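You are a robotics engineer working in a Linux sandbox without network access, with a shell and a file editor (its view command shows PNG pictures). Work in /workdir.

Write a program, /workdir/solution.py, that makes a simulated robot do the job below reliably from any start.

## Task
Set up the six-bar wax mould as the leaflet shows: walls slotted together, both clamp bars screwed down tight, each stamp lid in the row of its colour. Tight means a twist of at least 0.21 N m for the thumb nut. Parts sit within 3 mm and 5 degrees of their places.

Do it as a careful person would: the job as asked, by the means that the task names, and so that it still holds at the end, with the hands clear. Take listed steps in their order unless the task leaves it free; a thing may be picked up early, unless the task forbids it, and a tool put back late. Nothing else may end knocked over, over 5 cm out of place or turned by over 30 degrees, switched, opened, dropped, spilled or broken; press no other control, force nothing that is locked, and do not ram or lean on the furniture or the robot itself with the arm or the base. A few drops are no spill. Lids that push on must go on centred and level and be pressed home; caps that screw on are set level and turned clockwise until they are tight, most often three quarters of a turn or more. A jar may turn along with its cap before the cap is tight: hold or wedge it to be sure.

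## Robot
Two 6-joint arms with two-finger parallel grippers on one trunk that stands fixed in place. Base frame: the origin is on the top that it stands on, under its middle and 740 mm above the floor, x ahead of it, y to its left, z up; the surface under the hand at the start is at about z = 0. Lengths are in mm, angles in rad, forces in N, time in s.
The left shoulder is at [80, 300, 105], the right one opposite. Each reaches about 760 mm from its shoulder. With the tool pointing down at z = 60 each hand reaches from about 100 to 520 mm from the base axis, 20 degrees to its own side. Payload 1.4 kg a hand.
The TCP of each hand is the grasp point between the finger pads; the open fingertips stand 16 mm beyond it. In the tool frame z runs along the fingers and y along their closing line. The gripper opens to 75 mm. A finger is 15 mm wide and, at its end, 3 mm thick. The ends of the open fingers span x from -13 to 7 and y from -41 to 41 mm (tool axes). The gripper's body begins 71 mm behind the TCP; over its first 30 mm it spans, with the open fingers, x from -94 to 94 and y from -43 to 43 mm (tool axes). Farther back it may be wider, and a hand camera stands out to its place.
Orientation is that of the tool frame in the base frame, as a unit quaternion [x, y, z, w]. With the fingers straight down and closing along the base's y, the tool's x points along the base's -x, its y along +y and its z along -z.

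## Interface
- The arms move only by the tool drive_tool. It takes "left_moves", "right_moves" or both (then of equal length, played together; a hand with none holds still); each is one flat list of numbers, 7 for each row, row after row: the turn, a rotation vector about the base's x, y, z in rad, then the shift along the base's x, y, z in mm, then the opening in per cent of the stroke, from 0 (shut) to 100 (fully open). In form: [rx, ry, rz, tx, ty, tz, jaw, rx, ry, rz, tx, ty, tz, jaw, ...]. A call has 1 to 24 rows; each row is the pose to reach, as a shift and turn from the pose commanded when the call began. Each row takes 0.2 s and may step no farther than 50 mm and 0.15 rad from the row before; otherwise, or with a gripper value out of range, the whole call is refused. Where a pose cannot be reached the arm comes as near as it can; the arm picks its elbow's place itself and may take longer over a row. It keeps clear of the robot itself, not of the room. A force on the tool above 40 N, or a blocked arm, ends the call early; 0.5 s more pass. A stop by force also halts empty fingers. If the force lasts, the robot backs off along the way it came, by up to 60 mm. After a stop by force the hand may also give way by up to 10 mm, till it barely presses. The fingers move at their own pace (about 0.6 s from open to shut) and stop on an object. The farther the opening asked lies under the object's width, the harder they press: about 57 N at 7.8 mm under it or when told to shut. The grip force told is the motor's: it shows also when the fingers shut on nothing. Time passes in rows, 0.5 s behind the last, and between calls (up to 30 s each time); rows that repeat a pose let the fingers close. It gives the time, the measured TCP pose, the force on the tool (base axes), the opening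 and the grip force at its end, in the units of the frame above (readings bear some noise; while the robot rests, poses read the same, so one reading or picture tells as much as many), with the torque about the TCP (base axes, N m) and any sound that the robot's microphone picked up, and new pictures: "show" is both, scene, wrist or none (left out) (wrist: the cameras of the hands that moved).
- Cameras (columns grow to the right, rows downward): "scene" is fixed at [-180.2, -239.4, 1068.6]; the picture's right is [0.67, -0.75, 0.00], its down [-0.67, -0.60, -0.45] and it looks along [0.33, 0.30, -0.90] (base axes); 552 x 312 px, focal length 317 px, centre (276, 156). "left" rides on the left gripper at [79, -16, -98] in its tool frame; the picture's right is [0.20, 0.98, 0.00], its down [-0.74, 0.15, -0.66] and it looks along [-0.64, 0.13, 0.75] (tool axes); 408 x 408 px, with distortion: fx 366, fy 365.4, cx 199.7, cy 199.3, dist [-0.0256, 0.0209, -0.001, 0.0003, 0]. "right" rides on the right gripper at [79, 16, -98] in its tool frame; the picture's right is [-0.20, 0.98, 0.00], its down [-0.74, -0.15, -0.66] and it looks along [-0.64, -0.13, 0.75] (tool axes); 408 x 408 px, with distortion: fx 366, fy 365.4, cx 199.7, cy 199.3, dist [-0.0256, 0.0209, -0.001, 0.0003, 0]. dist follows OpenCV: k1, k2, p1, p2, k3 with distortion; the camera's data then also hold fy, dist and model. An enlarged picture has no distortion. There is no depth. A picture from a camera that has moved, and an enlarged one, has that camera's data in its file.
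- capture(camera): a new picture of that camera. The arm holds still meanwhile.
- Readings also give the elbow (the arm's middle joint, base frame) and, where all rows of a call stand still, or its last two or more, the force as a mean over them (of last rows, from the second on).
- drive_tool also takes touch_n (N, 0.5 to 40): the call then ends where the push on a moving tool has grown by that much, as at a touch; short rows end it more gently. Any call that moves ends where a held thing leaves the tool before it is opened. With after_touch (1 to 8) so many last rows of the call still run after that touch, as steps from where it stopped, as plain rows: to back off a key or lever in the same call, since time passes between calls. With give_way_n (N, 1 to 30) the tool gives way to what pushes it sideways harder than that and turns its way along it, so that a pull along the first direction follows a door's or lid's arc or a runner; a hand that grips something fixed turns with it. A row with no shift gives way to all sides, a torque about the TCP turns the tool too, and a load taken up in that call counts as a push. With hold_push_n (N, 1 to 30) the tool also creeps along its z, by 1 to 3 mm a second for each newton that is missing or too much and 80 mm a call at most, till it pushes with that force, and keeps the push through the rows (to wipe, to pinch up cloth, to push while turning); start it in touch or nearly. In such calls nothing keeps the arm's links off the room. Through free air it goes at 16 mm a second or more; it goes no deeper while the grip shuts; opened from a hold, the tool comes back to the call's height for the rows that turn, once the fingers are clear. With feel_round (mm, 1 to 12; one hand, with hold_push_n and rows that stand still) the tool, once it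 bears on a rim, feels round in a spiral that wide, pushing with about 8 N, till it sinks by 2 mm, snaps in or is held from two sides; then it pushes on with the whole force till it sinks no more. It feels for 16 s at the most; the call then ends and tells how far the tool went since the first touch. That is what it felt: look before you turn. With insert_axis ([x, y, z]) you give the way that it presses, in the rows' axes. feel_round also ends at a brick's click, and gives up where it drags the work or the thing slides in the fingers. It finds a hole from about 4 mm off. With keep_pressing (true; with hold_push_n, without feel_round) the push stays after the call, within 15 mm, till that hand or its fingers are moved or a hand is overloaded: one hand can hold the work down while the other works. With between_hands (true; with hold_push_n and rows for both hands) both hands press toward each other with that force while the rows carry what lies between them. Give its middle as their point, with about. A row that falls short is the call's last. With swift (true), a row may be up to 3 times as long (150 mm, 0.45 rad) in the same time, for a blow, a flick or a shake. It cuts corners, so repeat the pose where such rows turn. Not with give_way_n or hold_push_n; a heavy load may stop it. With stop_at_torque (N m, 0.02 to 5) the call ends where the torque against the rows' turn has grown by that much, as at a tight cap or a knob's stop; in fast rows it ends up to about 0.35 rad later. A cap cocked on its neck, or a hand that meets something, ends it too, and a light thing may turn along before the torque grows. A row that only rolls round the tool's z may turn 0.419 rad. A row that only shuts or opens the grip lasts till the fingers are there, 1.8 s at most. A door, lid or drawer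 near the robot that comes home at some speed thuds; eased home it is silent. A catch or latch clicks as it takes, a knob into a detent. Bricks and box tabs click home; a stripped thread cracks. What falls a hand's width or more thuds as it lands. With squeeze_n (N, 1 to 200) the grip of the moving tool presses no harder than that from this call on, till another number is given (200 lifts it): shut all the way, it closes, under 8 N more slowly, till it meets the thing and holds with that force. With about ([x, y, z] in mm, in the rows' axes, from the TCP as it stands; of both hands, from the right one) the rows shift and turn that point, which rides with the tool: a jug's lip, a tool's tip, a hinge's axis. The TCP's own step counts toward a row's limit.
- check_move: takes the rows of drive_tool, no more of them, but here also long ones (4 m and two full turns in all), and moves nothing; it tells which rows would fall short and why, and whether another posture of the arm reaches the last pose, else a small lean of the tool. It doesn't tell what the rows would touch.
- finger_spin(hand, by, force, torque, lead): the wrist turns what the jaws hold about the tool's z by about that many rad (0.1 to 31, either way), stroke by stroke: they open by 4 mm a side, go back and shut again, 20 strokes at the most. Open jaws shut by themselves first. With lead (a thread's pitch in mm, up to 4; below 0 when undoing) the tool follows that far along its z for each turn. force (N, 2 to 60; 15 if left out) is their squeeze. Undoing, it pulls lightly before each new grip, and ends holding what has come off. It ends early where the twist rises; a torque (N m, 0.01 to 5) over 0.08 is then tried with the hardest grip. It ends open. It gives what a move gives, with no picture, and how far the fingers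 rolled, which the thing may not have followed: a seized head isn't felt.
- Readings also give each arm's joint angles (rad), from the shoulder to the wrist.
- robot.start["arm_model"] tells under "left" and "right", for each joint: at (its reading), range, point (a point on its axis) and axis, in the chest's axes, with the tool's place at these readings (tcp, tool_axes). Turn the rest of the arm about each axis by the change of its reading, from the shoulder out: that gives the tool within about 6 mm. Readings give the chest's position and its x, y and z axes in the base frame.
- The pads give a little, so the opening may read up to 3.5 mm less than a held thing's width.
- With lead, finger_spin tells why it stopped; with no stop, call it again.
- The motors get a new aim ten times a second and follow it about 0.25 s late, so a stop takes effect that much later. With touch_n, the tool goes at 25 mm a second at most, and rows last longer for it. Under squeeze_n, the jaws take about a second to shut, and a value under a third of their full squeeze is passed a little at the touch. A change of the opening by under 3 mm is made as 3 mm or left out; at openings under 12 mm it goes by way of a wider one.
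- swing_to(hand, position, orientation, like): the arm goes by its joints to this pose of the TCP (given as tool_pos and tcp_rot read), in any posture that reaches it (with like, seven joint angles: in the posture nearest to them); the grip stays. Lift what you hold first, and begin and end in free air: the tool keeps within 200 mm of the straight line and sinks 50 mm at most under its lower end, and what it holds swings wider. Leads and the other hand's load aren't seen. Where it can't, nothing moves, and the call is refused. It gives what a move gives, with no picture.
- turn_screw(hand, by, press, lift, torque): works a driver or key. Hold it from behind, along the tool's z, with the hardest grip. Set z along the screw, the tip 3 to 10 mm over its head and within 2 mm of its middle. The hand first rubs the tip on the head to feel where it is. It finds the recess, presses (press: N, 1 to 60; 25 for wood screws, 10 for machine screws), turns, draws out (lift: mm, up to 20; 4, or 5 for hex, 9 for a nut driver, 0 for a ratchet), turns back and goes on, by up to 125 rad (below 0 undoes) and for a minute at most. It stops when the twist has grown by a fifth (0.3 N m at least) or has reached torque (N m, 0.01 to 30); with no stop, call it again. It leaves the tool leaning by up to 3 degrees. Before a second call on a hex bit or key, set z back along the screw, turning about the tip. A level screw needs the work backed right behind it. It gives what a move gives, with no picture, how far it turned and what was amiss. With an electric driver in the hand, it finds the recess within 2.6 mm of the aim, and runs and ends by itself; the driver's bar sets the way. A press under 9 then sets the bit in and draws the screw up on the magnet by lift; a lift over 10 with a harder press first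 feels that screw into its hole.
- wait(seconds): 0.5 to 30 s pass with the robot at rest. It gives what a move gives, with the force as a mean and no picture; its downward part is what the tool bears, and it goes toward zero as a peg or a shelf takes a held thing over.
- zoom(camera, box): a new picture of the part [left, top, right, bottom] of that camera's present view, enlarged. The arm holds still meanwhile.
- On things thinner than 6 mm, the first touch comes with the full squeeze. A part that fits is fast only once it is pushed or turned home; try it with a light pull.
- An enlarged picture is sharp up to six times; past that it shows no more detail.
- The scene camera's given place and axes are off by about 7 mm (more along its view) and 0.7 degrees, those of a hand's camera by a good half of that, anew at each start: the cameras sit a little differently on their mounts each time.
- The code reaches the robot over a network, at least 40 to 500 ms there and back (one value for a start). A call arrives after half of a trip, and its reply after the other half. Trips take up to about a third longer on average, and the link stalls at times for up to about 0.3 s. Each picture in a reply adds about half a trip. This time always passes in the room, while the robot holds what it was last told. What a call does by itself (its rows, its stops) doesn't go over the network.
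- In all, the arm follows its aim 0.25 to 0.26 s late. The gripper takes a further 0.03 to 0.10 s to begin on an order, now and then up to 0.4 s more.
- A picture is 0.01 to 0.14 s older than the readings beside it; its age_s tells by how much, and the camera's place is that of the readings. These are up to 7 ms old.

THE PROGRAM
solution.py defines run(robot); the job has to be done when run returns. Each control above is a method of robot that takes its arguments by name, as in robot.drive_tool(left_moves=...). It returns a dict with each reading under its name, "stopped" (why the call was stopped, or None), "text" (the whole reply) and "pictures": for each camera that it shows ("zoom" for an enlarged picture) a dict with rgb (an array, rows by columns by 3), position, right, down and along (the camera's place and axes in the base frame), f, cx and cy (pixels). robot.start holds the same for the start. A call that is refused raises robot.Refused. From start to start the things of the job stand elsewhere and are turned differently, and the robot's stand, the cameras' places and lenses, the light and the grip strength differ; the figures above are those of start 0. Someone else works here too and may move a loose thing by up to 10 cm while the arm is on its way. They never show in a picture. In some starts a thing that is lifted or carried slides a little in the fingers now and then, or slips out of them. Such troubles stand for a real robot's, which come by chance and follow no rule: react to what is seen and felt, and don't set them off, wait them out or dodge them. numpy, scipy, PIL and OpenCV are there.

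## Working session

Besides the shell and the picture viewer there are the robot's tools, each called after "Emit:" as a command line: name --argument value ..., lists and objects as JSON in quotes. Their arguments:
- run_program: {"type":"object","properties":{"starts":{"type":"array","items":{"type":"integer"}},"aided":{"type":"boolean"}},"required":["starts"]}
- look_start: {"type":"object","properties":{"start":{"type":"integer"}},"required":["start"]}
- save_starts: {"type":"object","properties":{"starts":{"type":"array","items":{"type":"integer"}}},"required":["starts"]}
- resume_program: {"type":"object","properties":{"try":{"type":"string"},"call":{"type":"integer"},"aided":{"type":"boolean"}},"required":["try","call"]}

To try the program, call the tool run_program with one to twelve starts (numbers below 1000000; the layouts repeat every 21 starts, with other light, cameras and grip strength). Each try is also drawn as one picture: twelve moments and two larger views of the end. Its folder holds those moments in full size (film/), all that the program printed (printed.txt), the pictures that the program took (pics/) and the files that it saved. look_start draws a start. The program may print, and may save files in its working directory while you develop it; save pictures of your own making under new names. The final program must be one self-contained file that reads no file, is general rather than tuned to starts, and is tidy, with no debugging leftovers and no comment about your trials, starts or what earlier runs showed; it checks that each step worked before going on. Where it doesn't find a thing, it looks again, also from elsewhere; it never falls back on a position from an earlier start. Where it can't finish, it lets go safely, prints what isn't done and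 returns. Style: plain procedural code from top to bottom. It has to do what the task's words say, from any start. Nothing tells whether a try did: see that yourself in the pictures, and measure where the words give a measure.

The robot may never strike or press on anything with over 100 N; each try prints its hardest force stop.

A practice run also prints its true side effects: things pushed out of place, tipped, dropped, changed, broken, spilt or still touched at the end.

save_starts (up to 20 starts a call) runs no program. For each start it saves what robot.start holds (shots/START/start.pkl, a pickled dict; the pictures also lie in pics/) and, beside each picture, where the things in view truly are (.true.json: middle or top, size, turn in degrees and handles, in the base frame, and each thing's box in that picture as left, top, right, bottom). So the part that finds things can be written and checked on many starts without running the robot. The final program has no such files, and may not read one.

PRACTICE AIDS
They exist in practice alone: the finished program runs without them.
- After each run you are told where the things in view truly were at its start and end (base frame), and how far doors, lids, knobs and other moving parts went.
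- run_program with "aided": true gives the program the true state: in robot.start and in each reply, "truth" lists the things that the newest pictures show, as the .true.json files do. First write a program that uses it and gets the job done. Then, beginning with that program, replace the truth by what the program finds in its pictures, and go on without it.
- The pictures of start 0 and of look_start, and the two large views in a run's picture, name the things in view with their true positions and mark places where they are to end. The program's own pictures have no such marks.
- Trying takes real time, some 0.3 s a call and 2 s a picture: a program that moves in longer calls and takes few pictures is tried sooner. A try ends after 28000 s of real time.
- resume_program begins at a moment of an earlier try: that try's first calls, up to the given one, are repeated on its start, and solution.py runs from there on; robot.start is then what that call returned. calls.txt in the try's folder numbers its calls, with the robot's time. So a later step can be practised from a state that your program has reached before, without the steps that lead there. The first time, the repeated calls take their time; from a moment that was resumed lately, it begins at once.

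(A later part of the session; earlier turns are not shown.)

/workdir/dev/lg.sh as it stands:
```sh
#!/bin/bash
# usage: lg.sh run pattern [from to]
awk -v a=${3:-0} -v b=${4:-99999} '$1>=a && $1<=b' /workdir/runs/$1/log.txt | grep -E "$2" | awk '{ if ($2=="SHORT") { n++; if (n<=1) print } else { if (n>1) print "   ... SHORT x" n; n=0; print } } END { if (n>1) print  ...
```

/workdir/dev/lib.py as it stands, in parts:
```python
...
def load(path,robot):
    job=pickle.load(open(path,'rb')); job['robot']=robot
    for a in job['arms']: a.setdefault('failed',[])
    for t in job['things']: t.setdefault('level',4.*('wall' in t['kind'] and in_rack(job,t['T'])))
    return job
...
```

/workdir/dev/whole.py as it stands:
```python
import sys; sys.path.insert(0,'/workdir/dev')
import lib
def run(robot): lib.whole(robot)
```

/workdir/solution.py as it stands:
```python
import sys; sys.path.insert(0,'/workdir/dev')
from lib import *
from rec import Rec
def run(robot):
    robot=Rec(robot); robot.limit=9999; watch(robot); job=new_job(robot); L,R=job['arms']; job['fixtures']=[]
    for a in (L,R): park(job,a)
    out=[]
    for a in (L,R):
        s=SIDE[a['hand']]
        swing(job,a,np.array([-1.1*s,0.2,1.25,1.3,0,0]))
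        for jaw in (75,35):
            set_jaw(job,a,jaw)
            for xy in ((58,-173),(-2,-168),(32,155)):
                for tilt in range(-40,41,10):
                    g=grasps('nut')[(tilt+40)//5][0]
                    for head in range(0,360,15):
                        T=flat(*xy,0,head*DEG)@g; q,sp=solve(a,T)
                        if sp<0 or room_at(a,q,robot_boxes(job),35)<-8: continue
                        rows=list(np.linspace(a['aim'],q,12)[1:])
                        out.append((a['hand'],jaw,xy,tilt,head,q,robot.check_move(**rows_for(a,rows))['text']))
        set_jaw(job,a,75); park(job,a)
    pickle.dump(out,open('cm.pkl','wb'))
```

```bash
cd /workdir; cat src/l_place.py src/m_main.py; cat dev/rec.py
```

```text
# ---------------------------------------------------------------- putting parts into the mould

def line_up(job, arm, T, allowed):
    """Brings the held part to the pose T of the mould's frame, by sight. Returns the mould's pose, or None."""
    for _ in range(4):
        view = look(job, arm)
        if not holds(arm, arm["held"]["kind"]):
            return None
        sight_held(job, view)
        mould = sight_mould(job, view, [(MODELS[arm["held"]["kind"]], view["tool"] @ arm["grip"])])
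        mould = job["plate"] if mould is None else mould
        target = mould @ T @ inverse(arm["grip"])
        if np.linalg.norm(gap(tool_of(arm), target)[:3]) < 9:
            settle(job, arm, target, allowed)
            return mould
        glide(job, arm, raised(target, 3), 12)
    return None


def shaken(T, force, shift, turn, count):
    """Steps that circle about T and rock about its upright."""
    return [(nudge(T, np.array([shift * np.cos(angle), shift * np.sin(angle), 0, 0, 0, turn * DEG * np.sin(1.5 * angle)])), force)
            for angle in np.arange(count) * np.pi / 3] + [(T, force)] * 2


def sunk(arm, goal):
    """How far the highest corner of the held part is over its place in the goal."""
    corners = part_points(arm["held"]["kind"])
    return (carry(held_at(arm), corners) - carry(goal, corners))[:, 2].max()


def put_long_wall(job, arm, goal):
    """Dips one corner into the groove, pushes it to the groove's side and end, and lays the wall down."""
    end = 1 if inverse(arm["grip"])[0, 3] >= 0 else -1
    side = 1 if (job["plate"] @ goal)[:3, 1] @ ((job["plate"] @ goal)[:3, 3] - foot(arm["hand"])) < 0 else -1
    corner = np.array([151 * end, 4 * side, 0])

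    def dipped(short, across, height, roll, pitch):
        turn = pose(turn=(0, end * pitch * DEG, 0)) @ pose(turn=(-side * roll * DEG, 0, 0))
        return goal @ pose(corner + [-end * short, side * across, height]) @ turn @ pose(-corner)

    mould = line_up(job, arm, dipped(9, -4, 10, 7, 3), within(1, 2, 0.6, 0.5))
    if mould is None:
        return False
    along, across = ((mould @ goal)[:3, :2] * [end, side]).T
    steps = [(held_at(arm), 0 * UP), (mould @ dipped(9, -4, 5, 7, 3), -0.6 * UP),
             (mould @ dipped(9, 2, 4, 7, 3), 0.8 * across - 0.8 * UP), (mould @ dipped(9, 1, 0, 3, 3), 0.3 * across - 0.8 * UP)]
    bear(job, arm, between(steps, (4, 8, 6)), corner)
    note_("corner", carry(inverse(mould @ goal) @ held_at(arm), corner) - corner)
    steps = [steps[-1], (mould @ dipped(5, 0, 0, 0, 3), -0.6 * UP), (mould @ dipped(-2, 0, 0, 0, 3), 2 * along - 0.6 * UP),
             (mould @ dipped(-1, 0, 0, 0, -0.3), 2 * along - 0.6 * UP)]
    bear(job, arm, between(steps, (3, 7, 12)), corner)
    note_("laid", gap(mould @ goal, held_at(arm))[:3], sunk(arm, mould @ goal))
    bear(job, arm, shaken(mould @ goal, -6 * UP, 1.5, 0.4, 12))
    relax(job, arm)
    note_("pressed", gap(mould @ goal, held_at(arm))[:3], sunk(arm, mould @ goal))
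    return sunk(arm, mould @ goal) < 3.5


def put_short_wall(job, arm, goal):
    mould = line_up(job, arm, raised(goal, 33), within(0.8, 2, 0.6, 0.5))
    if mould is None:
        return False
    seat = mould @ goal
    steps = [(held_at(arm), 0 * UP), (raised(seat, 17), 0 * UP), (raised(seat, 8), -2 * UP), (seat, -5 * UP)]
    bear(job, arm, between(steps, (6, 5, 4)))
    note_("down", gap(seat, held_at(arm))[:3], sunk(arm, seat))
    bear(job, arm, shaken(seat, -6 * UP, 1.5, 0.6, 12))
    relax(job, arm)
    note_("pressed", gap(seat, held_at(arm))[:3], sunk(arm, seat))
    return sunk(arm, seat) < 5


def dab(job, arm, top, spot):
    """Lowers the held part at this spot beside the pose `top` till it bears on something. Returns where it got to."""
    steps = ((3, 0), (3, 0), (3, 0), (2, 0), (1, 0), (0, 0), (-1.5, 0), (-3, 0), (-4, 1), (-5, 2), (-5, 2))
    bear(job, arm, [(pose(spot + height * UP) @ top, -force * UP) for height, force in steps])
    return gap(top, held_at(arm))[:3]


def feel_in(job, arm, goal, rim, play):
    """Feels the height of the rim, then dabs the held part at the likeliest spots till it sinks below that.

    `rim` is how far over its seat the part stands when it misses by more than `play`. Returns the seat, or None.
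    """
    mould = line_up(job, arm, raised(goal, rim + 3), within(0.6, 1.5, 0.6, 0.4))
    if mould is None:
        return None
    top = raised(mould @ goal, rim)
    top = raised(top, max(dab(job, arm, top, 4.5 * top[:3, 0])[2], -2.5))
    note_("rim", top[2, 3] - (mould @ goal)[2, 3] - rim)
    spots = corners_of(np.arange(-5, 5.1, 0.4), np.arange(-5, 5.1, 0.4), (0,))
    close = np.linalg.norm(spots[:, None] - spots, axis=2) < 1.25 * play
    chance, bias = np.exp(-np.linalg.norm(spots, axis=1) / 0.9), np.zeros(3)
    for _ in range(35):
        wanted = spots[np.argmax(close @ chance)]
        landed = dab(job, arm, top, wanted - bias)
        note_("dab", wanted[:2], landed)
        if not holds(arm, arm["held"]["kind"]):
            return None
        if landed[2] < -3.3:
            return pose(landed * [0.5, 0.5, 0]) @ raised(top, -rim)
        chance = chance * (1 - 0.85 * np.exp(-0.5 * ((spots - landed)[:, :2] ** 2).sum(1) / play ** 2))
        bias += 0.4 * (landed - wanted) * [1, 1, 0]
    return None


def put_bar(job, arm, goal):
    seat = feel_in(job, arm, goal, STUD_TOP - BAR_SEAT, 0.8)
    if seat is None:
        return False
    outward = 0.7 * job["plate"][:3, 0] * np.sign(goal[0, 3])
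    bear(job, arm, between([(held_at(arm), 0 * UP), (raised(seat, 10), -UP), (raised(seat, 2), -3 * UP)], (6, 6)))
    note_("low", gap(seat, held_at(arm))[:3], sunk(arm, seat))
    for reach in (2, 4):
        if sunk(arm, seat) > 4:
            phases = np.linspace(0, 2 * np.pi, 24)
            sway = np.sin(np.outer(phases, (3, 2, 0, 0, 0, 1))) * reach * [1, 1, 0, 0, 0, 0.6 * DEG]
            bear(job, arm, [(nudge(raised(seat, 2), twist), -3 * UP) for twist in sway])
            note_("swayed", gap(seat, held_at(arm))[:3], sunk(arm, seat))
    bear(job, arm, [(raised(seat, 2), outward - 2 * UP)] * 5)
    relax(job, arm)
    return sunk(arm, seat) < 15


PITCH, THREAD = 1.25, 7.5


def twist_of(arm):
    """The clockwise twist on the held nut in N m, from how far the wrist's roll trails its aim."""
    lag = (arm["q"] - arm["aim"])[5] - play_of(arm, arm["q"])[5]
    return STIFFNESS[5] * lag / 1000 / -tool_of(arm)[2, 2]


def put_nut(job, arm, goal):
    """Sets the nut on the stud and turns it clockwise, stroke by stroke, till the twist stays high."""
    seat = feel_in(job, arm, goal, STUD_TOP - NUT_SEAT, 0.8)
    if seat is None:
        return False
    bear(job, arm, shaken(raised(seat, THREAD), -2 * UP, 1, 0, 6))
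    note_("on", gap(seat, held_at(arm))[:3])
    boxes, back = obstacles(job, arm), inverse(arm["grip"])
    free = [np.isfinite(effort(job, arm, seat @ flat(0, 0, 0, -angle * DEG) @ back, boxes, 37, 6)) for angle in range(5, 121, 5)]
    sweep = max(5 * np.cumprod(free).sum(), 30)
    angle, turned, twist, twists = 0, 0, 0, []

    def nut_at(degrees):
        return seat @ flat(0, 0, max(THREAD - PITCH * turned / 360, 0), -degrees * DEG)

    while turned < 3600 and (np.array(twists) > 0.42).sum() < 4 and twist < 0.7 and holds(arm, "nut"):
        if angle >= sweep:
            relax(job, arm)
            set_jaw(job, arm, 39)
            follow(job, arm, [solve(arm, nut_at(degrees) @ back)[0] for degrees in np.linspace(sweep, 0, 8)[1:]], 40)
            set_jaw(job, arm, 0)
            angle = 0
        step = min(8 if twist > 0.2 else 30 if turned > 1700 else 120, sweep - angle)
        angles = angle + np.linspace(0, step, 2 + int(step / 6))[1:]
        bear(job, arm, [(nut_at(degrees), -1.5 * UP * (turned < 360)) for degrees in angles])
        angle, turned, twist = angle + step, turned + step, twist_of(arm)
        twists.append(twist)
    note_("sweep", sweep, "turned", turned, "twists", np.max(twists[:30]), np.array(twists[-14:]))
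    relax(job, arm)
    arm["held"]["twist"] = max(twists, default=0)
    return True


def put_lid(job, arm, goal):
    seat = feel_in(job, arm, goal, WALL_TOP - LID_SEAT, 0.8)
    if seat is None:
        return False
    bear(job, arm, shaken(seat, -3 * UP, 1, 0.5, 6))
    relax(job, arm)
    note_("pressed", gap(seat, held_at(arm))[:3], sunk(arm, seat))
    return sunk(arm, seat) < 3


PUT = {"long wall": put_long_wall, "short wall": put_short_wall, "bar": put_bar, "nut": put_nut, "lid": put_lid}


# ---------------------------------------------------------------- the job

def seated(job, arm, thing, goal):
    """Looks from the side whether the part lies in its place. False if two views show it elsewhere."""
    kind, model, misses = thing["kind"], MODELS[thing["kind"]], 0
    for distance in (240, 190, 300):
        place = job["plate"] @ goal
        view = view_of(job, arm, carry(place, (0, 0, 10)), (distance, 270, 340), yaw_of(place) + 90 * DEG)
        mould = None if view is None else sight_mould(job, view, [(model, place)])
        if mould is not None:
            guess = mould @ goal
            found = fit([view], model, guess, doubt(guess, guess, [1, 0.7, 3], [1.5, 1, 0.4]), [(job["mould"], mould)])
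            miss = carry(inverse(mould) @ found["T"], part_points(kind)) - carry(goal, part_points(kind))
            note_("seen %.2f" % found["met"], found["count"], miss.mean(0), "top %.1f" % miss[:, 2].max())
            if found["met"] > 0.6 and miss[:, 2].max() < 3 and np.linalg.norm(miss.mean(0)[:2]) < 3:
                return True
            if found["met"] > 0.6:
                thing["T"], misses = job["plate"] @ inverse(mould) @ found["T"], misses + 1
            if misses == 2:
                return False
    return True


def put_in(job, arm, end):
    """Brings the held part to its place in the mould and checks it. None if the part was lost."""
    thing, goal = arm["held"], inverse(job["plate"]) @ end
    kind = thing["kind"]
    for _ in range(3):
        if not bring(job, arm, end):
            break
        if PUT[kind](job, arm, goal) and holds(arm, kind):
            back_off(job, arm, WIDTHS[kind] + (12 if kind == "nut" else 8))
            thing["level"] = None
            done = kind == "nut" or seated(job, arm, thing, goal)
            if done:
                thing["T"], thing["set"] = job["plate"] @ goal, True
                job["mould"] = join([job["mould"], placed(MODELS[kind], goal)])
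            return done
        glide(job, arm, above(arm, tool_of(arm), 60), 10)
    if holds(arm, kind):
        return False if put_aside(job, arm) else None
    back_off(job, arm, WIDTHS[kind] + GAPE)
    return None


def loose(job, kind, colours):
    """The parts that may fill a place; one that lies askew in it is the only choice."""
    things = [thing for thing in job["things"] if (thing["kind"], thing["colours"], thing["set"]) == (kind, colours, False)]
    return [thing for thing in things if thing["level"] is None] or things


def fill(job, kind, colours, goal):
    """Gets a part of this kind and colour into this place of the mould. False if that can't be done."""
    for _ in range(24):
        if not loose(job, kind, colours):
            search(job)
        move = next_move(job, loose(job, kind, colours), goal) if loose(job, kind, colours) else None
        if move is None:
            return False
        arm, thing = move["arm"], move["thing"]
        note_move(job, move, goal)
        thing["T"] = move["start"]
        outcome = pick(job, arm, thing, move["grasp"])
        if not outcome:
            arm["failed"] += [move["start"] @ move["grasp"]] * (outcome is False)
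        elif move["relay"]:
            outcome = False if set_down(job, arm, move["end"]) else None
        else:
            outcome = put_in(job, arm, move["end"])
        note_outcome(job, move, outcome)
        if outcome:
            return True
        if outcome is None:
            job["things"] = [other for other in job["things"] if other is not thing]
            search(job, thing["T"][:3, 3] * [1, 1, 0])
    return False


def places(job):
    """The leaflet's steps: kind, colours and pose in the plate's frame of each part."""
    across = 90 * DEG
    walls = [("long wall", flat(x, 0, GROOVE_FLOOR, across)) for x in GROOVES[::-1]]
    walls += [("short wall", flat(0, y, PLATE_TOP)) for y in NOTCHES]
    clamps = [(kind, flat(x, 0, z, across)) for kind, z in (("bar", BAR_SEAT), ("nut", NUT_SEAT)) for x in STUDS[::-1]]
    lids = [("lid", colours, flat(x, y, LID_SEAT, across)) for x in (31.5, -31.5) for y, colours in zip(ROWS, job["rows"])]
    return [(kind, LOOKS[kind][0], goal) for kind, goal in walls + clamps] + lids


def build(job):
    """Does the leaflet's steps in their order. Returns what is not done."""
    if not survey(job):
        return ["all parts, since the plate was not found"]
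    steps = places(job)
    while steps and fill(job, *steps[0]):
        steps.pop(0)
    return [kind for kind, _, _ in steps]


def run(robot):
    job = {"robot": robot, "arms": [new_arm(robot, hand) for hand in HANDS], "mould": MODELS["plate"], "things": []}
    suppose(job, flat(300, 0))
    left = build(job)
    for arm in job["arms"]:
        park(job, arm)
    print("Not done: " + ", ".join(left) if left else "The mould is set up.")
"""Development wrapper: records every call."""
import pickle
class Enough(Exception): pass
class Rec:
    limit=2200
    def __init__(s,robot): s.r=robot; s.start=robot.start; s.Refused=robot.Refused; s.n=0; s.truth={}; s.note(robot.start); s.last=robot.start
    def note(s,o):
        s.seen=o.get('truth') or []
        if isinstance(s.seen,dict): s.seen=s.seen.get('things',s.seen)
    def __getattr__(s,name):
        f=getattr(s.r,name)
        def g(**k):
            s.n+=1
            if s.n>s.limit: raise Enough()
            o=f(**k); s.last=o
            if o.get('truth') is not None: s.note(o)
            if o.get('stopped'): print(s.n,'STOPPED',name,o['stopped'][:110]); open('log.txt','a').write('%d STOPPED %s\n'%(s.n,o['stopped']))
            return o
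        return g
```

```bash
cd /workdir; cp dev/whole.py solution.py; python3 dev/build.py tmp/built.py
```

```text
unused: ['lean_of'] twice: []
1774 lines; longest 139
```

Emit:
run_program --starts '[63,81,72,76,80,67,78,79,82,83]' --aided true

```text
start 63: the program ran to its end; ended at 1906 s after 1066 calls; force stops 0; side effects: none; picture: runs/044_start63/film.png
truly, at the start (base frame, mm): long mould wall middle [376.0, 412.0, 21.0], turned 0.0 degrees; long mould wall middle [376.0, 448.0, 21.0], turned 0.0 degrees; long mould wall middle [376.0, 484.0, 21.0], turned 0.0 degrees; short mould wall middle [195.0, 479.0, 14.0], turned 90.0 degrees; short mould wall middle [524.0, 248.0, 14.0], turned -86.0 degrees; short mould wall middle [376.0, 592.0, 18.0], turned 0.0 degrees; short mould wall middle [425.0, 728.0, 14.0], turned -38.0 degrees; clamp bar middle [207.0, 194.0, 6.0], turned -92.0 degrees; clamp bar middle [254.0, 187.0, 6.0], turned -90.0 degrees; stamp lid middle [465.0, -47.0, 16.0], turned -87.0 degrees; stamp lid middle [120.0, 108.0, 16.0], turned -74.0 degrees; stamp lid middle [308.0, -273.0, 16.0], turned 102.0 degrees; stamp lid middle [71.0, -137.0, 16.0], turned -152.0 degrees; stamp lid middle [339.0, -57.0, 16.0], turned -62.0 degrees; thumb nut middle [417.0, -143.0, 9.0], turned 167.0 degrees; thumb nut middle [234.0, -39.0, 9.0], turned 11.0 degrees
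truly, at the end (base frame, mm): long mould wall middle [464.0, 200.0, 27.0], turned 90.0 degrees; long mould wall middle [401.0, 200.0, 27.0], turned -90.0 degrees; long mould wall middle [338.0, 200.0, 27.0], turned -90.0 degrees; short mould wall middle [401.0, 65.0, 30.0], turned 0.0 degrees; short mould wall middle [401.0, 245.0, 30.0], turned 180.0 degrees; short mould wall middle [401.0, 155.0, 30.0], turned 0.0 degrees; short mould wall middle [401.0, 335.0, 30.0], turned 179.0 degrees; clamp bar middle [323.0, 200.0, 44.0], turned -90.0 degrees; clamp bar middle [479.0, 201.0, 44.0], turned 90.0 degrees; stamp lid middle [369.0, 291.0, 54.0], turned -90.0 degrees; stamp lid middle [432.0, 290.0, 54.0], turned -90.0 degrees; stamp lid middle [369.0, 200.0, 54.0], turned 90.0 degrees; stamp lid middle [432.0, 200.0, 54.0], turned 90.0 degrees; stamp lid middle [432.0, 110.0, 54.0], turned -90.0 degrees; stamp lid middle [370.0, 110.0, 54.0], turned -90.0 degrees; thumb nut middle [323.0, 200.0, 59.0], turned -160.0 degrees
221 long wall outcome False [([464.0, 200.0, 27.0], 90.0, 0)]
The mould is set up.

start 81: the program ran to its end; ended at 1580 s after 828 calls; force stops 0; side effects: none; picture: runs/044_start81/film.png
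truly, at the start (base frame, mm): long mould wall middle [376.0, 512.0, 21.0], turned 0.0 degrees; long mould wall middle [376.0, 548.0, 21.0], turned 0.0 degrees; long mould wall middle [376.0, 584.0, 21.0], turned 0.0 degrees; short mould wall middle [376.0, 620.0, 18.0], turned 0.0 degrees; short mould wall middle [464.0, 842.0, 14.0], turned 131.0 degrees; short mould wall middle [376.0, 692.0, 18.0], turned 0.0 degrees; short mould wall middle [376.0, 728.0, 18.0], turned 0.0 degrees; clamp bar middle [126.0, 467.0, 6.0], turned -175.0 degrees; clamp bar middle [254.0, 237.0, 6.0], turned 95.0 degrees; stamp lid middle [511.0, -16.0, 16.0], turned 6.0 degrees; stamp lid middle [231.0, -161.0, 16.0], turned -156.0 degrees; stamp lid middle [353.0, -154.0, 16.0], turned -73.0 degrees; stamp lid middle [230.0, -13.0, 16.0], turned -38.0 degrees; stamp lid middle [134.0, 126.0, 16.0], turned -109.0 degrees; stamp lid middle [644.0, -59.0, 16.0], turned 139.0 degrees; thumb nut middle [339.0, 25.0, 9.0], turned 130.0 degrees
truly, at the end (base frame, mm): long mould wall middle [464.0, 300.0, 27.0], turned -90.0 degrees; long mould wall middle [401.0, 300.0, 27.0], turned -90.0 degrees; long mould wall middle [338.0, 300.0, 27.0], turned 90.0 degrees; short mould wall middle [401.0, 165.0, 30.0], turned 0.0 degrees; short mould wall middle [401.0, 435.0, 30.0], turned -180.0 degrees; short mould wall middle [401.0, 255.0, 30.0], turned 0.0 degrees; short mould wall middle [401.0, 345.0, 30.0], turned 0.0 degrees; clamp bar middle [323.0, 300.0, 44.0], turned -90.0 degrees; clamp bar middle [478.0, 300.0, 44.0], turned 90.0 degrees; stamp lid middle [511.0, -16.0, 16.0], turned 6.0 degrees; stamp lid middle [231.0, -161.0, 16.0], turned -156.0 degrees; stamp lid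 middle [353.0, -154.0, 16.0], turned -73.0 degrees; stamp lid middle [230.0, -13.0, 16.0], turned -38.0 degrees; stamp lid middle [134.0, 126.0, 16.0], turned -109.0 degrees; stamp lid middle [644.0, -59.0, 16.0], turned 139.0 degrees; thumb nut middle [479.0, 300.0, 58.0], turned -45.0 degrees
446 bar outcome False [([479.0, 300.0, 48.0], -90.0, 8)]
616 bar outcome False []
Not done: nut, lid, lid, lid, lid, lid, lid

start 72: the program ran to its end; ended at 1280 s after 894 calls; force stops 0; side effects: none; picture: runs/044_start72/film.png
truly, at the start (base frame, mm): long mould wall middle [376.0, 212.0, 21.0], turned 0.0 degrees; long mould wall middle [376.0, 248.0, 21.0], turned 0.0 degrees; long mould wall middle [376.0, 284.0, 21.0], turned 0.0 degrees; short mould wall middle [376.0, 320.0, 18.0], turned 0.0 degrees; short mould wall middle [147.0, 155.0, 14.0], turned 73.0 degrees; short mould wall middle [376.0, 392.0, 18.0], turned 0.0 degrees; short mould wall middle [376.0, 428.0, 18.0], turned 0.0 degrees; clamp bar middle [215.0, 22.0, 6.0], turned -90.0 degrees; clamp bar middle [262.0, 8.0, 6.0], turned -91.0 degrees; stamp lid middle [283.0, -416.0, 16.0], turned -177.0 degrees; stamp lid middle [162.0, -383.0, 16.0], turned -173.0 degrees; stamp lid middle [520.0, -389.0, 16.0], turned -75.0 degrees; stamp lid middle [257.0, -214.0, 16.0], turned -41.0 degrees; stamp lid middle [379.0, -235.0, 16.0], turned -88.0 degrees; stamp lid middle [529.0, -273.0, 16.0], turned 91.0 degrees; thumb nut middle [58.0, -173.0, 9.0], turned -145.0 degrees
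truly, at the end (base frame, mm): long mould wall middle [464.0, 0.0, 27.0], turned -90.0 degrees; long mould wall middle [338.0, 0.0, 27.0], turned -90.0 degrees; long mould wall middle [401.0, 0.0, 27.0], turned -90.0 degrees; short mould wall middle [400.0, -45.0, 30.0], turned 0.0 degrees; short mould wall middle [400.0, -135.0, 30.0], turned 0.0 degrees; short mould wall middle [400.0, 45.0, 30.0], turned 0.0 degrees; short mould wall middle [400.0, 135.0, 30.0], turned 0.0 degrees; clamp bar middle [323.0, 1.0, 44.0], turned -90.0 degrees; clamp bar middle [479.0, 0.0, 44.0], turned -91.0 degrees; stamp lid middle [283.0, -416.0, 16.0], turned -177.0 degrees; stamp lid middle [162.0, -383.0, 16.0], turned -173.0 degrees; stamp lid middle [520.0, -389.0, 16.0], turned -75.0 degrees; stamp lid middle [257.0, -214.0, 16.0], turned -41.0 degrees; stamp lid middle [379.0, -235.0, 16.0], turned -88.0 degrees; stamp lid middle [529.0, -273.0, 16.0], turned 91.0 degrees; thumb nut middle [58.0, -173.0, 9.0], turned -145.0 degrees
Not done: nut, lid, lid, lid, lid, lid, lid

start 76: the program ran to its end; ended at 2823 s after 2200 calls; force stops 0; side effects: none; picture: runs/044_start76/film.png
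truly, at the start (base frame, mm): long mould wall middle [326.0, 362.0, 21.0], turned 0.0 degrees; long mould wall middle [326.0, 398.0, 21.0], turned 0.0 degrees; long mould wall middle [326.0, 434.0, 21.0], turned 0.0 degrees; short mould wall middle [326.0, 470.0, 18.0], turned 0.0 degrees; short mould wall middle [326.0, 506.0, 18.0], turned 0.0 degrees; short mould wall middle [326.0, 542.0, 18.0], turned 0.0 degrees; short mould wall middle [170.0, 633.0, 14.0], turned -143.0 degrees; clamp bar middle [148.0, 162.0, 6.0], turned -86.0 degrees; clamp bar middle [205.0, 172.0, 6.0], turned -90.0 degrees; stamp lid middle [458.0, -129.0, 16.0], turned 146.0 degrees; stamp lid middle [37.0, -125.0, 16.0], turned 135.0 degrees; stamp lid middle [333.0, -358.0, 16.0], turned -166.0 degrees; stamp lid middle [336.0, -100.0, 16.0], turned 179.0 degrees; stamp lid middle [199.0, -122.0, 16.0], turned -151.0 degrees; stamp lid middle [467.0, -300.0, 16.0], turned 15.0 degrees; thumb nut middle [32.0, 155.0, 9.0], turned 104.0 degrees
truly, at the end (base frame, mm): long mould wall middle [414.0, 150.0, 27.0], turned -90.0 degrees; long mould wall middle [351.0, 150.0, 27.0], turned -90.0 degrees; long mould wall middle [288.0, 150.0, 27.0], turned -90.0 degrees; short mould wall middle [351.0, 15.0, 30.0], turned 0.0 degrees; short mould wall middle [351.0, 104.0, 30.0], turned 0.0 degrees; short mould wall middle [351.0, 285.0, 30.0], turned 0.0 degrees; short mould wall middle [351.0, 195.0, 30.0], turned -180.0 degrees; clamp bar middle [273.0, 150.0, 44.0], turned 90.0 degrees; clamp bar middle [428.0, 151.0, 44.0], turned 90.0 degrees; stamp lid middle [458.0, -129.0, 16.0], turned 146.0 degrees; stamp lid middle [37.0, -125.0, 16.0], turned 135.0 degrees; stamp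 lid middle [333.0, -358.0, 16.0], turned -166.0 degrees; stamp lid middle [336.0, -100.0, 16.0], turned 179.0 degrees; stamp lid middle [199.0, -122.0, 16.0], turned -151.0 degrees; stamp lid middle [467.0, -300.0, 16.0], turned 15.0 degrees; thumb nut middle [429.0, 150.0, 58.0], turned -77.0 degrees
704 nut outcome False []
864 nut outcome None []
1033 STOPPED drive_tool stopped in row 7 (left hand): the held thing left the tool; the commanded pose is now the measured one
1035 nut outcome False []
1181 nut outcome None []
1415 nut outcome None []
CALL LIMIT

start 80: the program ran to its end; ended at 2074 s after 1170 calls; force stops 0; side effects: none; picture: runs/044_start80/film.png
truly, at the start (base frame, mm): long mould wall middle [276.0, 212.0, 21.0], turned 0.0 degrees; long mould wall middle [276.0, 248.0, 21.0], turned 0.0 degrees; long mould wall middle [276.0, 284.0, 21.0], turned 0.0 degrees; short mould wall middle [276.0, 320.0, 18.0], turned 0.0 degrees; short mould wall middle [276.0, 356.0, 18.0], turned 0.0 degrees; short mould wall middle [276.0, 392.0, 18.0], turned 0.0 degrees; short mould wall middle [212.0, 485.0, 14.0], turned 21.0 degrees; clamp bar middle [87.0, -3.0, 6.0], turned -83.0 degrees; clamp bar middle [156.0, 19.0, 6.0], turned -87.0 degrees; stamp lid middle [398.0, -229.0, 16.0], turned -91.0 degrees; stamp lid middle [200.0, -515.0, 16.0], turned -153.0 degrees; stamp lid middle [366.0, -356.0, 16.0], turned -167.0 degrees; stamp lid middle [219.0, -411.0, 16.0], turned -161.0 degrees; stamp lid middle [320.0, -229.0, 16.0], turned -86.0 degrees; stamp lid middle [540.0, -401.0, 16.0], turned 68.0 degrees; leaflet middle [550.0, -35.0, 133.0], turned -88.0 degrees
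truly, at the end (base frame, mm): long mould wall middle [301.0, 0.0, 27.0], turned -90.0 degrees; long mould wall middle [364.0, 0.0, 27.0], turned -90.0 degrees; short mould wall middle [302.0, -45.0, 30.0], turned 0.0 degrees; short mould wall middle [301.0, 45.0, 30.0], turned 0.0 degrees; short mould wall middle [301.0, -135.0, 30.0], turned 180.0 degrees; clamp bar middle [223.0, -1.0, 44.0], turned -90.0 degrees; clamp bar middle [379.0, 1.0, 44.0], turned -90.0 degrees; stamp lid middle [333.0, 90.0, 54.0], turned 90.0 degrees; stamp lid middle [270.0, 1.0, 54.0], turned -90.0 degrees; stamp lid middle [332.0, 1.0, 54.0], turned -90.0 degrees; stamp lid middle [332.0, -91.0, 54.0], turned -90.0 degrees; stamp lid middle [270.0, -90.0, 54.0], turned -90.0 degrees
The mould is set up.

start 67: the program ran to its end; ended at 2496 s after 1470 calls; force stops 0; side effects: none; picture: runs/044_start67/film.png
truly, at the start (base frame, mm): long mould wall middle [376.0, 212.0, 21.0], turned 0.0 degrees; long mould wall middle [376.0, 248.0, 21.0], turned 0.0 degrees; long mould wall middle [376.0, 284.0, 21.0], turned 0.0 degrees; short mould wall middle [305.0, 520.0, 14.0], turned -139.0 degrees; short mould wall middle [376.0, 356.0, 18.0], turned 0.0 degrees; short mould wall middle [376.0, 392.0, 18.0], turned 0.0 degrees; short mould wall middle [376.0, 428.0, 18.0], turned 0.0 degrees; clamp bar middle [185.0, 13.0, 6.0], turned -86.0 degrees; clamp bar middle [106.0, -43.0, 6.0], turned -98.0 degrees; stamp lid middle [383.0, -412.0, 16.0], turned 4.0 degrees; stamp lid middle [278.0, -417.0, 16.0], turned -84.0 degrees; stamp lid middle [654.0, -266.0, 16.0], turned -112.0 degrees; stamp lid middle [306.0, -240.0, 16.0], turned 95.0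 degrees; stamp lid middle [397.0, -265.0, 16.0], turned -102.0 degrees; stamp lid middle [575.0, -396.0, 16.0], turned 48.0 degrees; thumb nut middle [250.0, 24.0, 9.0], turned 171.0 degrees
truly, at the end (base frame, mm): long mould wall middle [464.0, 0.0, 27.0], turned -90.0 degrees; long mould wall middle [338.0, 0.0, 27.0], turned -90.0 degrees; long mould wall middle [401.0, 0.0, 27.0], turned -90.0 degrees; short mould wall middle [401.0, 45.0, 30.0], turned -180.0 degrees; short mould wall middle [401.0, -45.0, 30.0], turned 0.0 degrees; short mould wall middle [401.0, 135.0, 30.0], turned 0.0 degrees; short mould wall middle [400.0, -135.0, 30.0], turned 0.0 degrees; clamp bar middle [479.0, 1.0, 44.0], turned -90.0 degrees; clamp bar middle [323.0, -1.0, 44.0], turned -90.0 degrees; stamp lid middle [383.0, -412.0, 16.0], turned 4.0 degrees; stamp lid middle [278.0, -417.0, 16.0], turned -84.0 degrees; stamp lid middle [654.0, -266.0, 16.0], turned -112.0 degrees; stamp lid middle [306.0, -240.0, 16.0], turned 95.0 degrees; stamp lid middle [397.0, -265.0, 16.0], turned -102.0 degrees; stamp lid middle [575.0, -396.0, 16.0], turned 48.0 degrees; thumb nut middle [479.0, 0.0, 59.0], turned 150.0 degrees
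509 bar outcome False [([479.0, -1.0, 47.0], -90.0, 5)]
597 bar outcome False []
635 bar outcome None []
1037 STOPPED drive_tool stopped in row 2 (right hand): the held thing left the tool; the commanded pose is now the measured one
1043 nut outcome None []
Not done: nut, lid, lid, lid, lid, lid, lid

start 78: the program ran to its end; ended at 2282 s after 1338 calls; force stops 0; side effects: none; picture: runs/044_start78/film.png
truly, at the start (base frame, mm): long mould wall middle [376.0, 412.0, 21.0], turned 0.0 degrees; long mould wall middle [376.0, 448.0, 21.0], turned 0.0 degrees; long mould wall middle [376.0, 484.0, 21.0], turned 0.0 degrees; short mould wall middle [376.0, 520.0, 18.0], turned 0.0 degrees; short mould wall middle [376.0, 556.0, 18.0], turned 0.0 degrees; short mould wall middle [305.0, 681.0, 14.0], turned 10.0 degrees; short mould wall middle [376.0, 628.0, 18.0], turned 0.0 degrees; clamp bar middle [189.0, 199.0, 6.0], turned -93.0 degrees; clamp bar middle [250.0, 231.0, 6.0], turned -86.0 degrees; stamp lid middle [125.0, -156.0, 16.0], turned -67.0 degrees; stamp lid middle [322.0, -208.0, 16.0], turned -16.0 degrees; stamp lid middle [297.0, -49.0, 16.0], turned -85.0 degrees; stamp lid middle [391.0, -76.0, 16.0], turned -96.0 degrees; stamp lid middle [534.0, -216.0, 16.0], turned -47.0 degrees; thumb nut middle [228.0, 15.0, 9.0], turned -102.0 degrees; thumb nut middle [104.0, 42.0, 9.0], turned -152.0 degrees
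truly, at the end (base frame, mm): long mould wall middle [464.0, 200.0, 27.0], turned 90.0 degrees; long mould wall middle [401.0, 200.0, 27.0], turned -90.0 degrees; long mould wall middle [338.0, 200.0, 27.0], turned -90.0 degrees; short mould wall middle [402.0, 245.0, 30.0], turned 0.0 degrees; short mould wall middle [402.0, 335.0, 30.0], turned 0.0 degrees; clamp bar middle [323.0, 200.0, 44.0], turned 90.0 degrees; clamp bar middle [479.0, 201.0, 44.0], turned 90.0 degrees; stamp lid middle [433.0, 290.0, 54.0], turned -90.0 degrees; stamp lid middle [370.0, 290.0, 54.0], turned 90.0 degrees; stamp lid middle [370.0, 200.0, 54.0], turned 90.0 degrees; stamp lid middle [433.0, 200.0, 54.0], turned -90.0 degrees; stamp lid middle [369.0, 110.0, 54.0], turned -90.0 degrees; thumb nut middle [479.0, 200.0, 58.0], turned -54.0 degrees; thumb nut middle [323.0, 200.0, 58.0], turned -85.0 degrees
515 bar outcome False [([323.0, 200.0, 48.0], -90.0, 7)]
1062 lid outcome None []
The mould is set up.

start 79: the program ran to its end; ended at 1226 s after 812 calls; force stops 0; side effects: none; picture: runs/044_start79/film.png
truly, at the start (base frame, mm): long mould wall middle [376.0, 212.0, 21.0], turned 0.0 degrees; long mould wall middle [376.0, 248.0, 21.0], turned 0.0 degrees; long mould wall middle [376.0, 284.0, 21.0], turned 0.0 degrees; short mould wall middle [376.0, 320.0, 18.0], turned 0.0 degrees; short mould wall middle [376.0, 356.0, 18.0], turned 0.0 degrees; short mould wall middle [376.0, 392.0, 18.0], turned 0.0 degrees; short mould wall middle [303.0, 477.0, 14.0], turned 0.0 degrees; clamp bar middle [204.0, 20.0, 6.0], turned -105.0 degrees; clamp bar middle [130.0, -180.0, 6.0], turned 177.0 degrees; stamp lid middle [640.0, -332.0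, 16.0], turned 50.0 degrees; stamp lid middle [181.0, -368.0, 16.0], turned -168.0 degrees; stamp lid middle [399.0, -349.0, 16.0], turned -87.0 degrees; stamp lid middle [267.0, -256.0, 16.0], turned -162.0 degrees; stamp lid middle [429.0, -229.0, 16.0], turned 61.0 degrees; stamp lid middle [410.0, -496.0, 16.0], turned 8.0 degrees; thumb nut middle [130.0, -244.0, 9.0], turned 139.0 degrees
truly, at the end (base frame, mm): long mould wall middle [464.0, 0.0, 27.0], turned -90.0 degrees; long mould wall middle [338.0, 0.0, 27.0], turned -90.0 degrees; long mould wall middle [401.0, 0.0, 27.0], turned -90.0 degrees; short mould wall middle [400.0, -45.0, 30.0], turned 0.0 degrees; short mould wall middle [400.0, 45.0, 30.0], turned 0.0 degrees; short mould wall middle [400.0, 135.0, 30.0], turned 0.0 degrees; short mould wall middle [401.0, -135.0, 30.0], turned 0.0 degrees; clamp bar middle [479.0, -1.0, 44.0], turned -90.0 degrees; clamp bar middle [323.0, 1.0, 44.0], turned -90.0 degrees; stamp lid middle [640.0, -332.0, 16.0], turned 50.0 degrees; stamp lid middle [181.0, -368.0, 16.0], turned -168.0 degrees; stamp lid middle [399.0, -349.0, 16.0], turned -87.0 degrees; stamp lid middle [267.0, -256.0, 16.0], turned -162.0 degrees; stamp lid middle [429.0, -229.0, 16.0], turned 61.0 degrees; stamp lid middle [410.0, -496.0, 16.0], turned 8.0 degrees; thumb nut middle [479.0, 0.0, 59.0], turned -99.0 degrees
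Not done: nut, lid, lid, lid, lid, lid, lid

start 82: the program ran to its end; ended at 2037 s after 1370 calls; force stops 0; side effects: none; picture: runs/044_start82/film.png
truly, at the start (base frame, mm): long mould wall middle [376.0, 412.0, 21.0], turned 0.0 degrees; long mould wall middle [376.0, 448.0, 21.0], turned 0.0 degrees; long mould wall middle [376.0, 484.0, 21.0], turned 0.0 degrees; short mould wall middle [376.0, 520.0, 18.0], turned 0.0 degrees; short mould wall middle [376.0, 556.0, 18.0], turned 0.0 degrees; short mould wall middle [376.0, 592.0, 18.0], turned 0.0 degrees; short mould wall middle [325.0, 710.0, 14.0], turned 179.0 degrees; clamp bar middle [176.0, 311.0, 6.0], turned 94.0 degrees; clamp bar middle [265.0, 182.0, 6.0], turned -90.0 degrees; stamp lid middle [528.0, -67.0, 16.0], turned -91.0 degrees; stamp lid middle [217.0, -51.0, 16.0], turned 87.0 degrees; stamp lid middle [395.0, -146.0, 16.0], turned -78.0 degrees; stamp lid middle [400.0, -19.0, 16.0], turned -14.0 degrees; stamp lid middle [78.0, -140.0, 16.0], turned -139.0 degrees; stamp lid middle [559.0, -186.0, 16.0], turned 59.0 degrees; thumb nut middle [290.0, -90.0, 9.0], turned 88.0 degrees
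truly, at the end (base frame, mm): long mould wall middle [464.0, 200.0, 27.0], turned 90.0 degrees; long mould wall middle [401.0, 200.0, 27.0], turned -90.0 degrees; long mould wall middle [338.0, 200.0, 27.0], turned -90.0 degrees; short mould wall middle [401.0, 65.0, 30.0], turned 0.0 degrees; short mould wall middle [401.0, 155.0, 30.0], turned 0.0 degrees; short mould wall middle [401.0, 244.0, 30.0], turned 0.0 degrees; short mould wall middle [402.0, 335.0, 30.0], turned -180.0 degrees; clamp bar middle [323.0, 199.0, 44.0], turned 90.0 degrees; clamp bar middle [479.0, 200.0, 44.0], turned 90.0 degrees; stamp lid middle [370.0, 289.0, 54.0], turned -90.0 degrees; stamp lid middle [433.0, 289.0, 54.0], turned -90.0 degrees; stamp lid middle [370.0, 200.0, 54.0], turned -90.0 degrees; stamp lid middle [432.0, 200.0, 54.0], turned 90.0 degrees; stamp lid middle [432.0, 110.0, 54.0], turned -90.0 degrees; stamp lid middle [369.0, 109.0, 54.0], turned 90.0 degrees; thumb nut middle [479.0, 200.0, 58.0], turned 111.0 degrees
366 short wall outcome False []
654 nut outcome False []
692 nut outcome None []
1204 lid outcome False []
1216 lid outcome False []
1228 lid outcome False []
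1239 lid outcome False []
The mould is set up.

start 83: the program ran to its end; ended at 2732 s after 1762 calls; force stops 0; side effects: none; picture: runs/044_start83/film.png
truly, at the start (base frame, mm): long mould wall middle [376.0, 212.0, 21.0], turned 0.0 degrees; long mould wall middle [376.0, 248.0, 21.0], turned 0.0 degrees; long mould wall middle [376.0, 284.0, 21.0], turned 0.0 degrees; short mould wall middle [376.0, 320.0, 18.0], turned 0.0 degrees; short mould wall middle [376.0, 356.0, 18.0], turned 0.0 degrees; short mould wall middle [415.0, 508.0, 14.0], turned -141.0 degrees; short mould wall middle [376.0, 428.0, 18.0], turned 0.0 degrees; clamp bar middle [198.0, 11.0, 6.0], turned -91.0 degrees; clamp bar middle [247.0, 4.0, 6.0], turned -89.0 degrees; stamp lid middle [475.0, -258.0, 16.0], turned -91.0 degrees; stamp lid middle [362.0, -360.0, 16.0], turned -4.0 degrees; stamp lid middle [203.0, -288.0, 16.0], turned 19.0 degrees; stamp lid middle [309.0, -245.0, 16.0], turned -80.0 degrees; stamp lid middle [393.0, -250.0, 16.0], turned -90.0 degrees; stamp lid middle [501.0, -428.0, 16.0], turned -179.0 degrees; thumb nut middle [128.0, -68.0, 9.0], turned -81.0 degrees
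truly, at the end (base frame, mm): long mould wall middle [464.0, 0.0, 27.0], turned -90.0 degrees; long mould wall middle [338.0, 0.0, 27.0], turned -90.0 degrees; long mould wall middle [401.0, 0.0, 27.0], turned -90.0 degrees; short mould wall middle [401.0, -45.0, 30.0], turned 0.0 degrees; short mould wall middle [401.0, 45.0, 30.0], turned 0.0 degrees; short mould wall middle [401.0, -135.0, 30.0], turned 180.0 degrees; short mould wall middle [401.0, 135.0, 30.0], turned 0.0 degrees; clamp bar middle [479.0, 1.0, 44.0], turned -90.0 degrees; clamp bar middle [323.0, 1.0, 44.0], turned -90.0 degrees; stamp lid middle [370.0, 89.0, 54.0], turned -90.0 degrees; stamp lid middle [432.0, 90.0, 54.0], turned 90.0 degrees; stamp lid middle [369.0, 0.0, 54.0], turned 90.0 degrees; stamp lid middle [432.0, 0.0, 54.0], turned -90.0 degrees; stamp lid middle [433.0, -90.0, 54.0], turned -90.0 degrees; stamp lid middle [370.0, -90.0, 54.0], turned -90.0 degrees; thumb nut middle [479.0, 0.0, 59.0], turned -14.0 degrees
532 bar outcome False [([479.0, 0.0, 44.0], -90.0, 0)]
948 nut outcome False []
The mould is set up.
```

```bash
cd /workdir; for s in 81 72 79 67; do echo "== $s"; W=170 dev/lg.sh 044_start$s "survey|MOVE nut|NOPATH|SHORT|BARRED|STOPPED|sweep" | tail -14; done
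```

```text
== 81
157   survey views 48 lacking [] [('orange', 'red'), ('green',), ('blue',)]
607   SHORT None [('left ', 'row 3 (row 3: joint 4 at its end (1 is at the shoulder); short by 6.0 mm and 0.0 rad)')] [0.08 0.57 0.92 1.57 0.01 1.46] [0.08 0.54 0.97 1.47
689   MOVE nut [330.  25.] -> [78.  0.]  cost 0.6 left spot -2 tilt -0 bank 0 head 222 t 638
824   sweep 120 turned 2252 twists 0.5 [0.1  0.11 0.1  0.11 0.09 0.11 0.12 0.12 0.17 0.33 0.48 0.57 0.65 0.75]
== 72
177   survey views 53 lacking [] [('orange', 'red'), ('green',), ('blue',)]
640   MOVE nut [120.  22.] -> [78.  0.]  cost 3.0 right spot -6 tilt 30 bank 0 head 172 t 345
811   sweep 95 turned 2342 twists 0.2 [0.08 0.1  0.13 0.08 0.11 0.06 0.06 0.1  0.15 0.28 0.39 0.48 0.62 0.72]
== 79
201   survey views 62 lacking [] [('orange', 'red'), ('green',), ('blue',)]
637   MOVE nut [ 306. -341.] -> [78.  0.]  cost 2.6 right spot -5 tilt 25 bank 0 head 288 t 337
807   sweep 90 turned 2230 twists 0.2 [0.09 0.15 0.14 0.1  0.14 0.09 0.08 0.07 0.26 0.31 0.43 0.55 0.64 0.79]
== 67
163   survey views 49 lacking [] [('orange', 'red'), ('green',), ('blue',)]
701   MOVE nut [255.  30.] -> [78.  0.]  cost 2.8 right spot -6 tilt 30 bank 0 head 58 t 412
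872   sweep 95 turned 2326 twists 0.1 [0.05 0.06 0.06 0.07 0.03 0.03 0.11 0.05 0.01 0.03 0.1  0.4  0.58 0.73]
901   MOVE nut [ 182. -213.] -> [-78.   0.]  cost 1.8 right spot -2 tilt -0 bank 0 head 94 t 624
1037 STOPPED stopped in row 2 (right hand): the held thing left the tool; the commanded pose is now the measured one
1037   SHORT stopped in row 2 (right hand): the held thing left the tool; the commanded pose is now the measured one [] [ 0.85  0.67  1.14  1.31 -0.01  0.04] [ 0.86  0.66
1037   sweep 120 turned 2260 twists 0.4 [ 0.09  0.06  0.05  0.12  0.11  0.11  0.14  0.29  0.42  0.26  0.04  0.65  0.56 -0.05]
1043   SHORT None [('right ', 'row 4 (row 4: joint 4 at its end (1 is at the shoulder); short by 7.0 mm and 0.0 rad)')] [0.94 0.53 1.04 1.58 0.03 1.71] [0.94 0.49 1.11 1.
```

```bash
cd /workdir; W=170 dev/lg.sh 044_start76 "survey|MOVE nut|OUTCOME|NOPATH|SHORT|BARRED|STOPPED|sweep|gripped" 560 1500 | head -60; python3 - <<'E'
import json,glob
for L in range(21):
    out=[]
    for s in (L,L+21):
        for f in glob.glob(f'/workdir/shots/{s}/pics/*.true.json'):
            d=json.load(open(f))
            d=d if isinstance(d,list) else d.get('things',d)
            for t in d:
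                if 'nut' in t['name']: out.append(tuple(t['centre'][:2]))
    print(L,sorted(set(out)))
E
```

```text
695   MOVE nut [130. -26.] -> [78.  0.]  cost 0.7 left spot -3 tilt 10 bank 0 head 276 t 390
704   OUTCOME False []
860   MOVE nut [129. -28.] -> [78.  0.]  cost 0.8 left spot -2 tilt 5 bank 0 head 261 t 427
864   OUTCOME None []
1018   MOVE nut [168.  63.] -> [78.  0.]  cost 0.7 left spot -3 tilt 10 bank 0 head 288 t 472
1032   gripped 27.0
1033 STOPPED stopped in row 7 (left hand): the held thing left the tool; the commanded pose is now the measured one
1033   SHORT stopped in row 7 (left hand): the held thing left the tool; the commanded pose is now the measured one [] [-1.11 -0.06  1.9   1.13 -0.04 -0.13] [-1.11 -0.04 
1035   OUTCOME False []
1178   MOVE nut [169.  63.] -> [78.  0.]  cost 0.6 left spot -3 tilt 10 bank 0 head 318 t 513
1181   OUTCOME None []
1374   MOVE nut [120.  66.] -> [78.  0.]  cost 1.1 left spot -2 tilt 5 bank 0 head 324 t 566
1386   gripped 26.6
1409   sweep 120 turned 240 twists 0.1 [-0.01  0.06]
1415   SHORT None [('left ', 'row 3 (row 3: joint 4 at its end (1 is at the shoulder); short by 5.0 mm and 0.0 rad)')] [-0.37  0.69  0.8   1.6   0.    0.11] [-0.37  0.67 
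1415   OUTCOME None []
0 [(417.0, -143.0)]
1 [(230.0, -260.0)]
2 [(109.0, 72.0), (365.0, -62.0)]
3 [(199.0, -28.0)]
4 [(250.0, 24.0)]
5 [(234.0, -316.0), (365.0, -324.0)]
6 [(224.0, -252.0)]
7 [(53.0, -81.0), (303.0, -367.0)]
8 [(183.0, -169.0)]
9 [(58.0, -173.0)]
10 [(101.0, -74.0), (189.0, -38.0)]
11 [(116.0, -184.0)]
12 [(338.0, -506.0)]
13 [(130.0, -25.0)]
14 [(76.0, 40.0)]
15 [(104.0, 42.0), (228.0, 15.0)]
16 [(309.0, -345.0)]
17 [(-2.0, -168.0), (202.0, -304.0)]
18 [(339.0, 25.0)]
19 [(290.0, -90.0)]
20 [(128.0, -68.0)]
```

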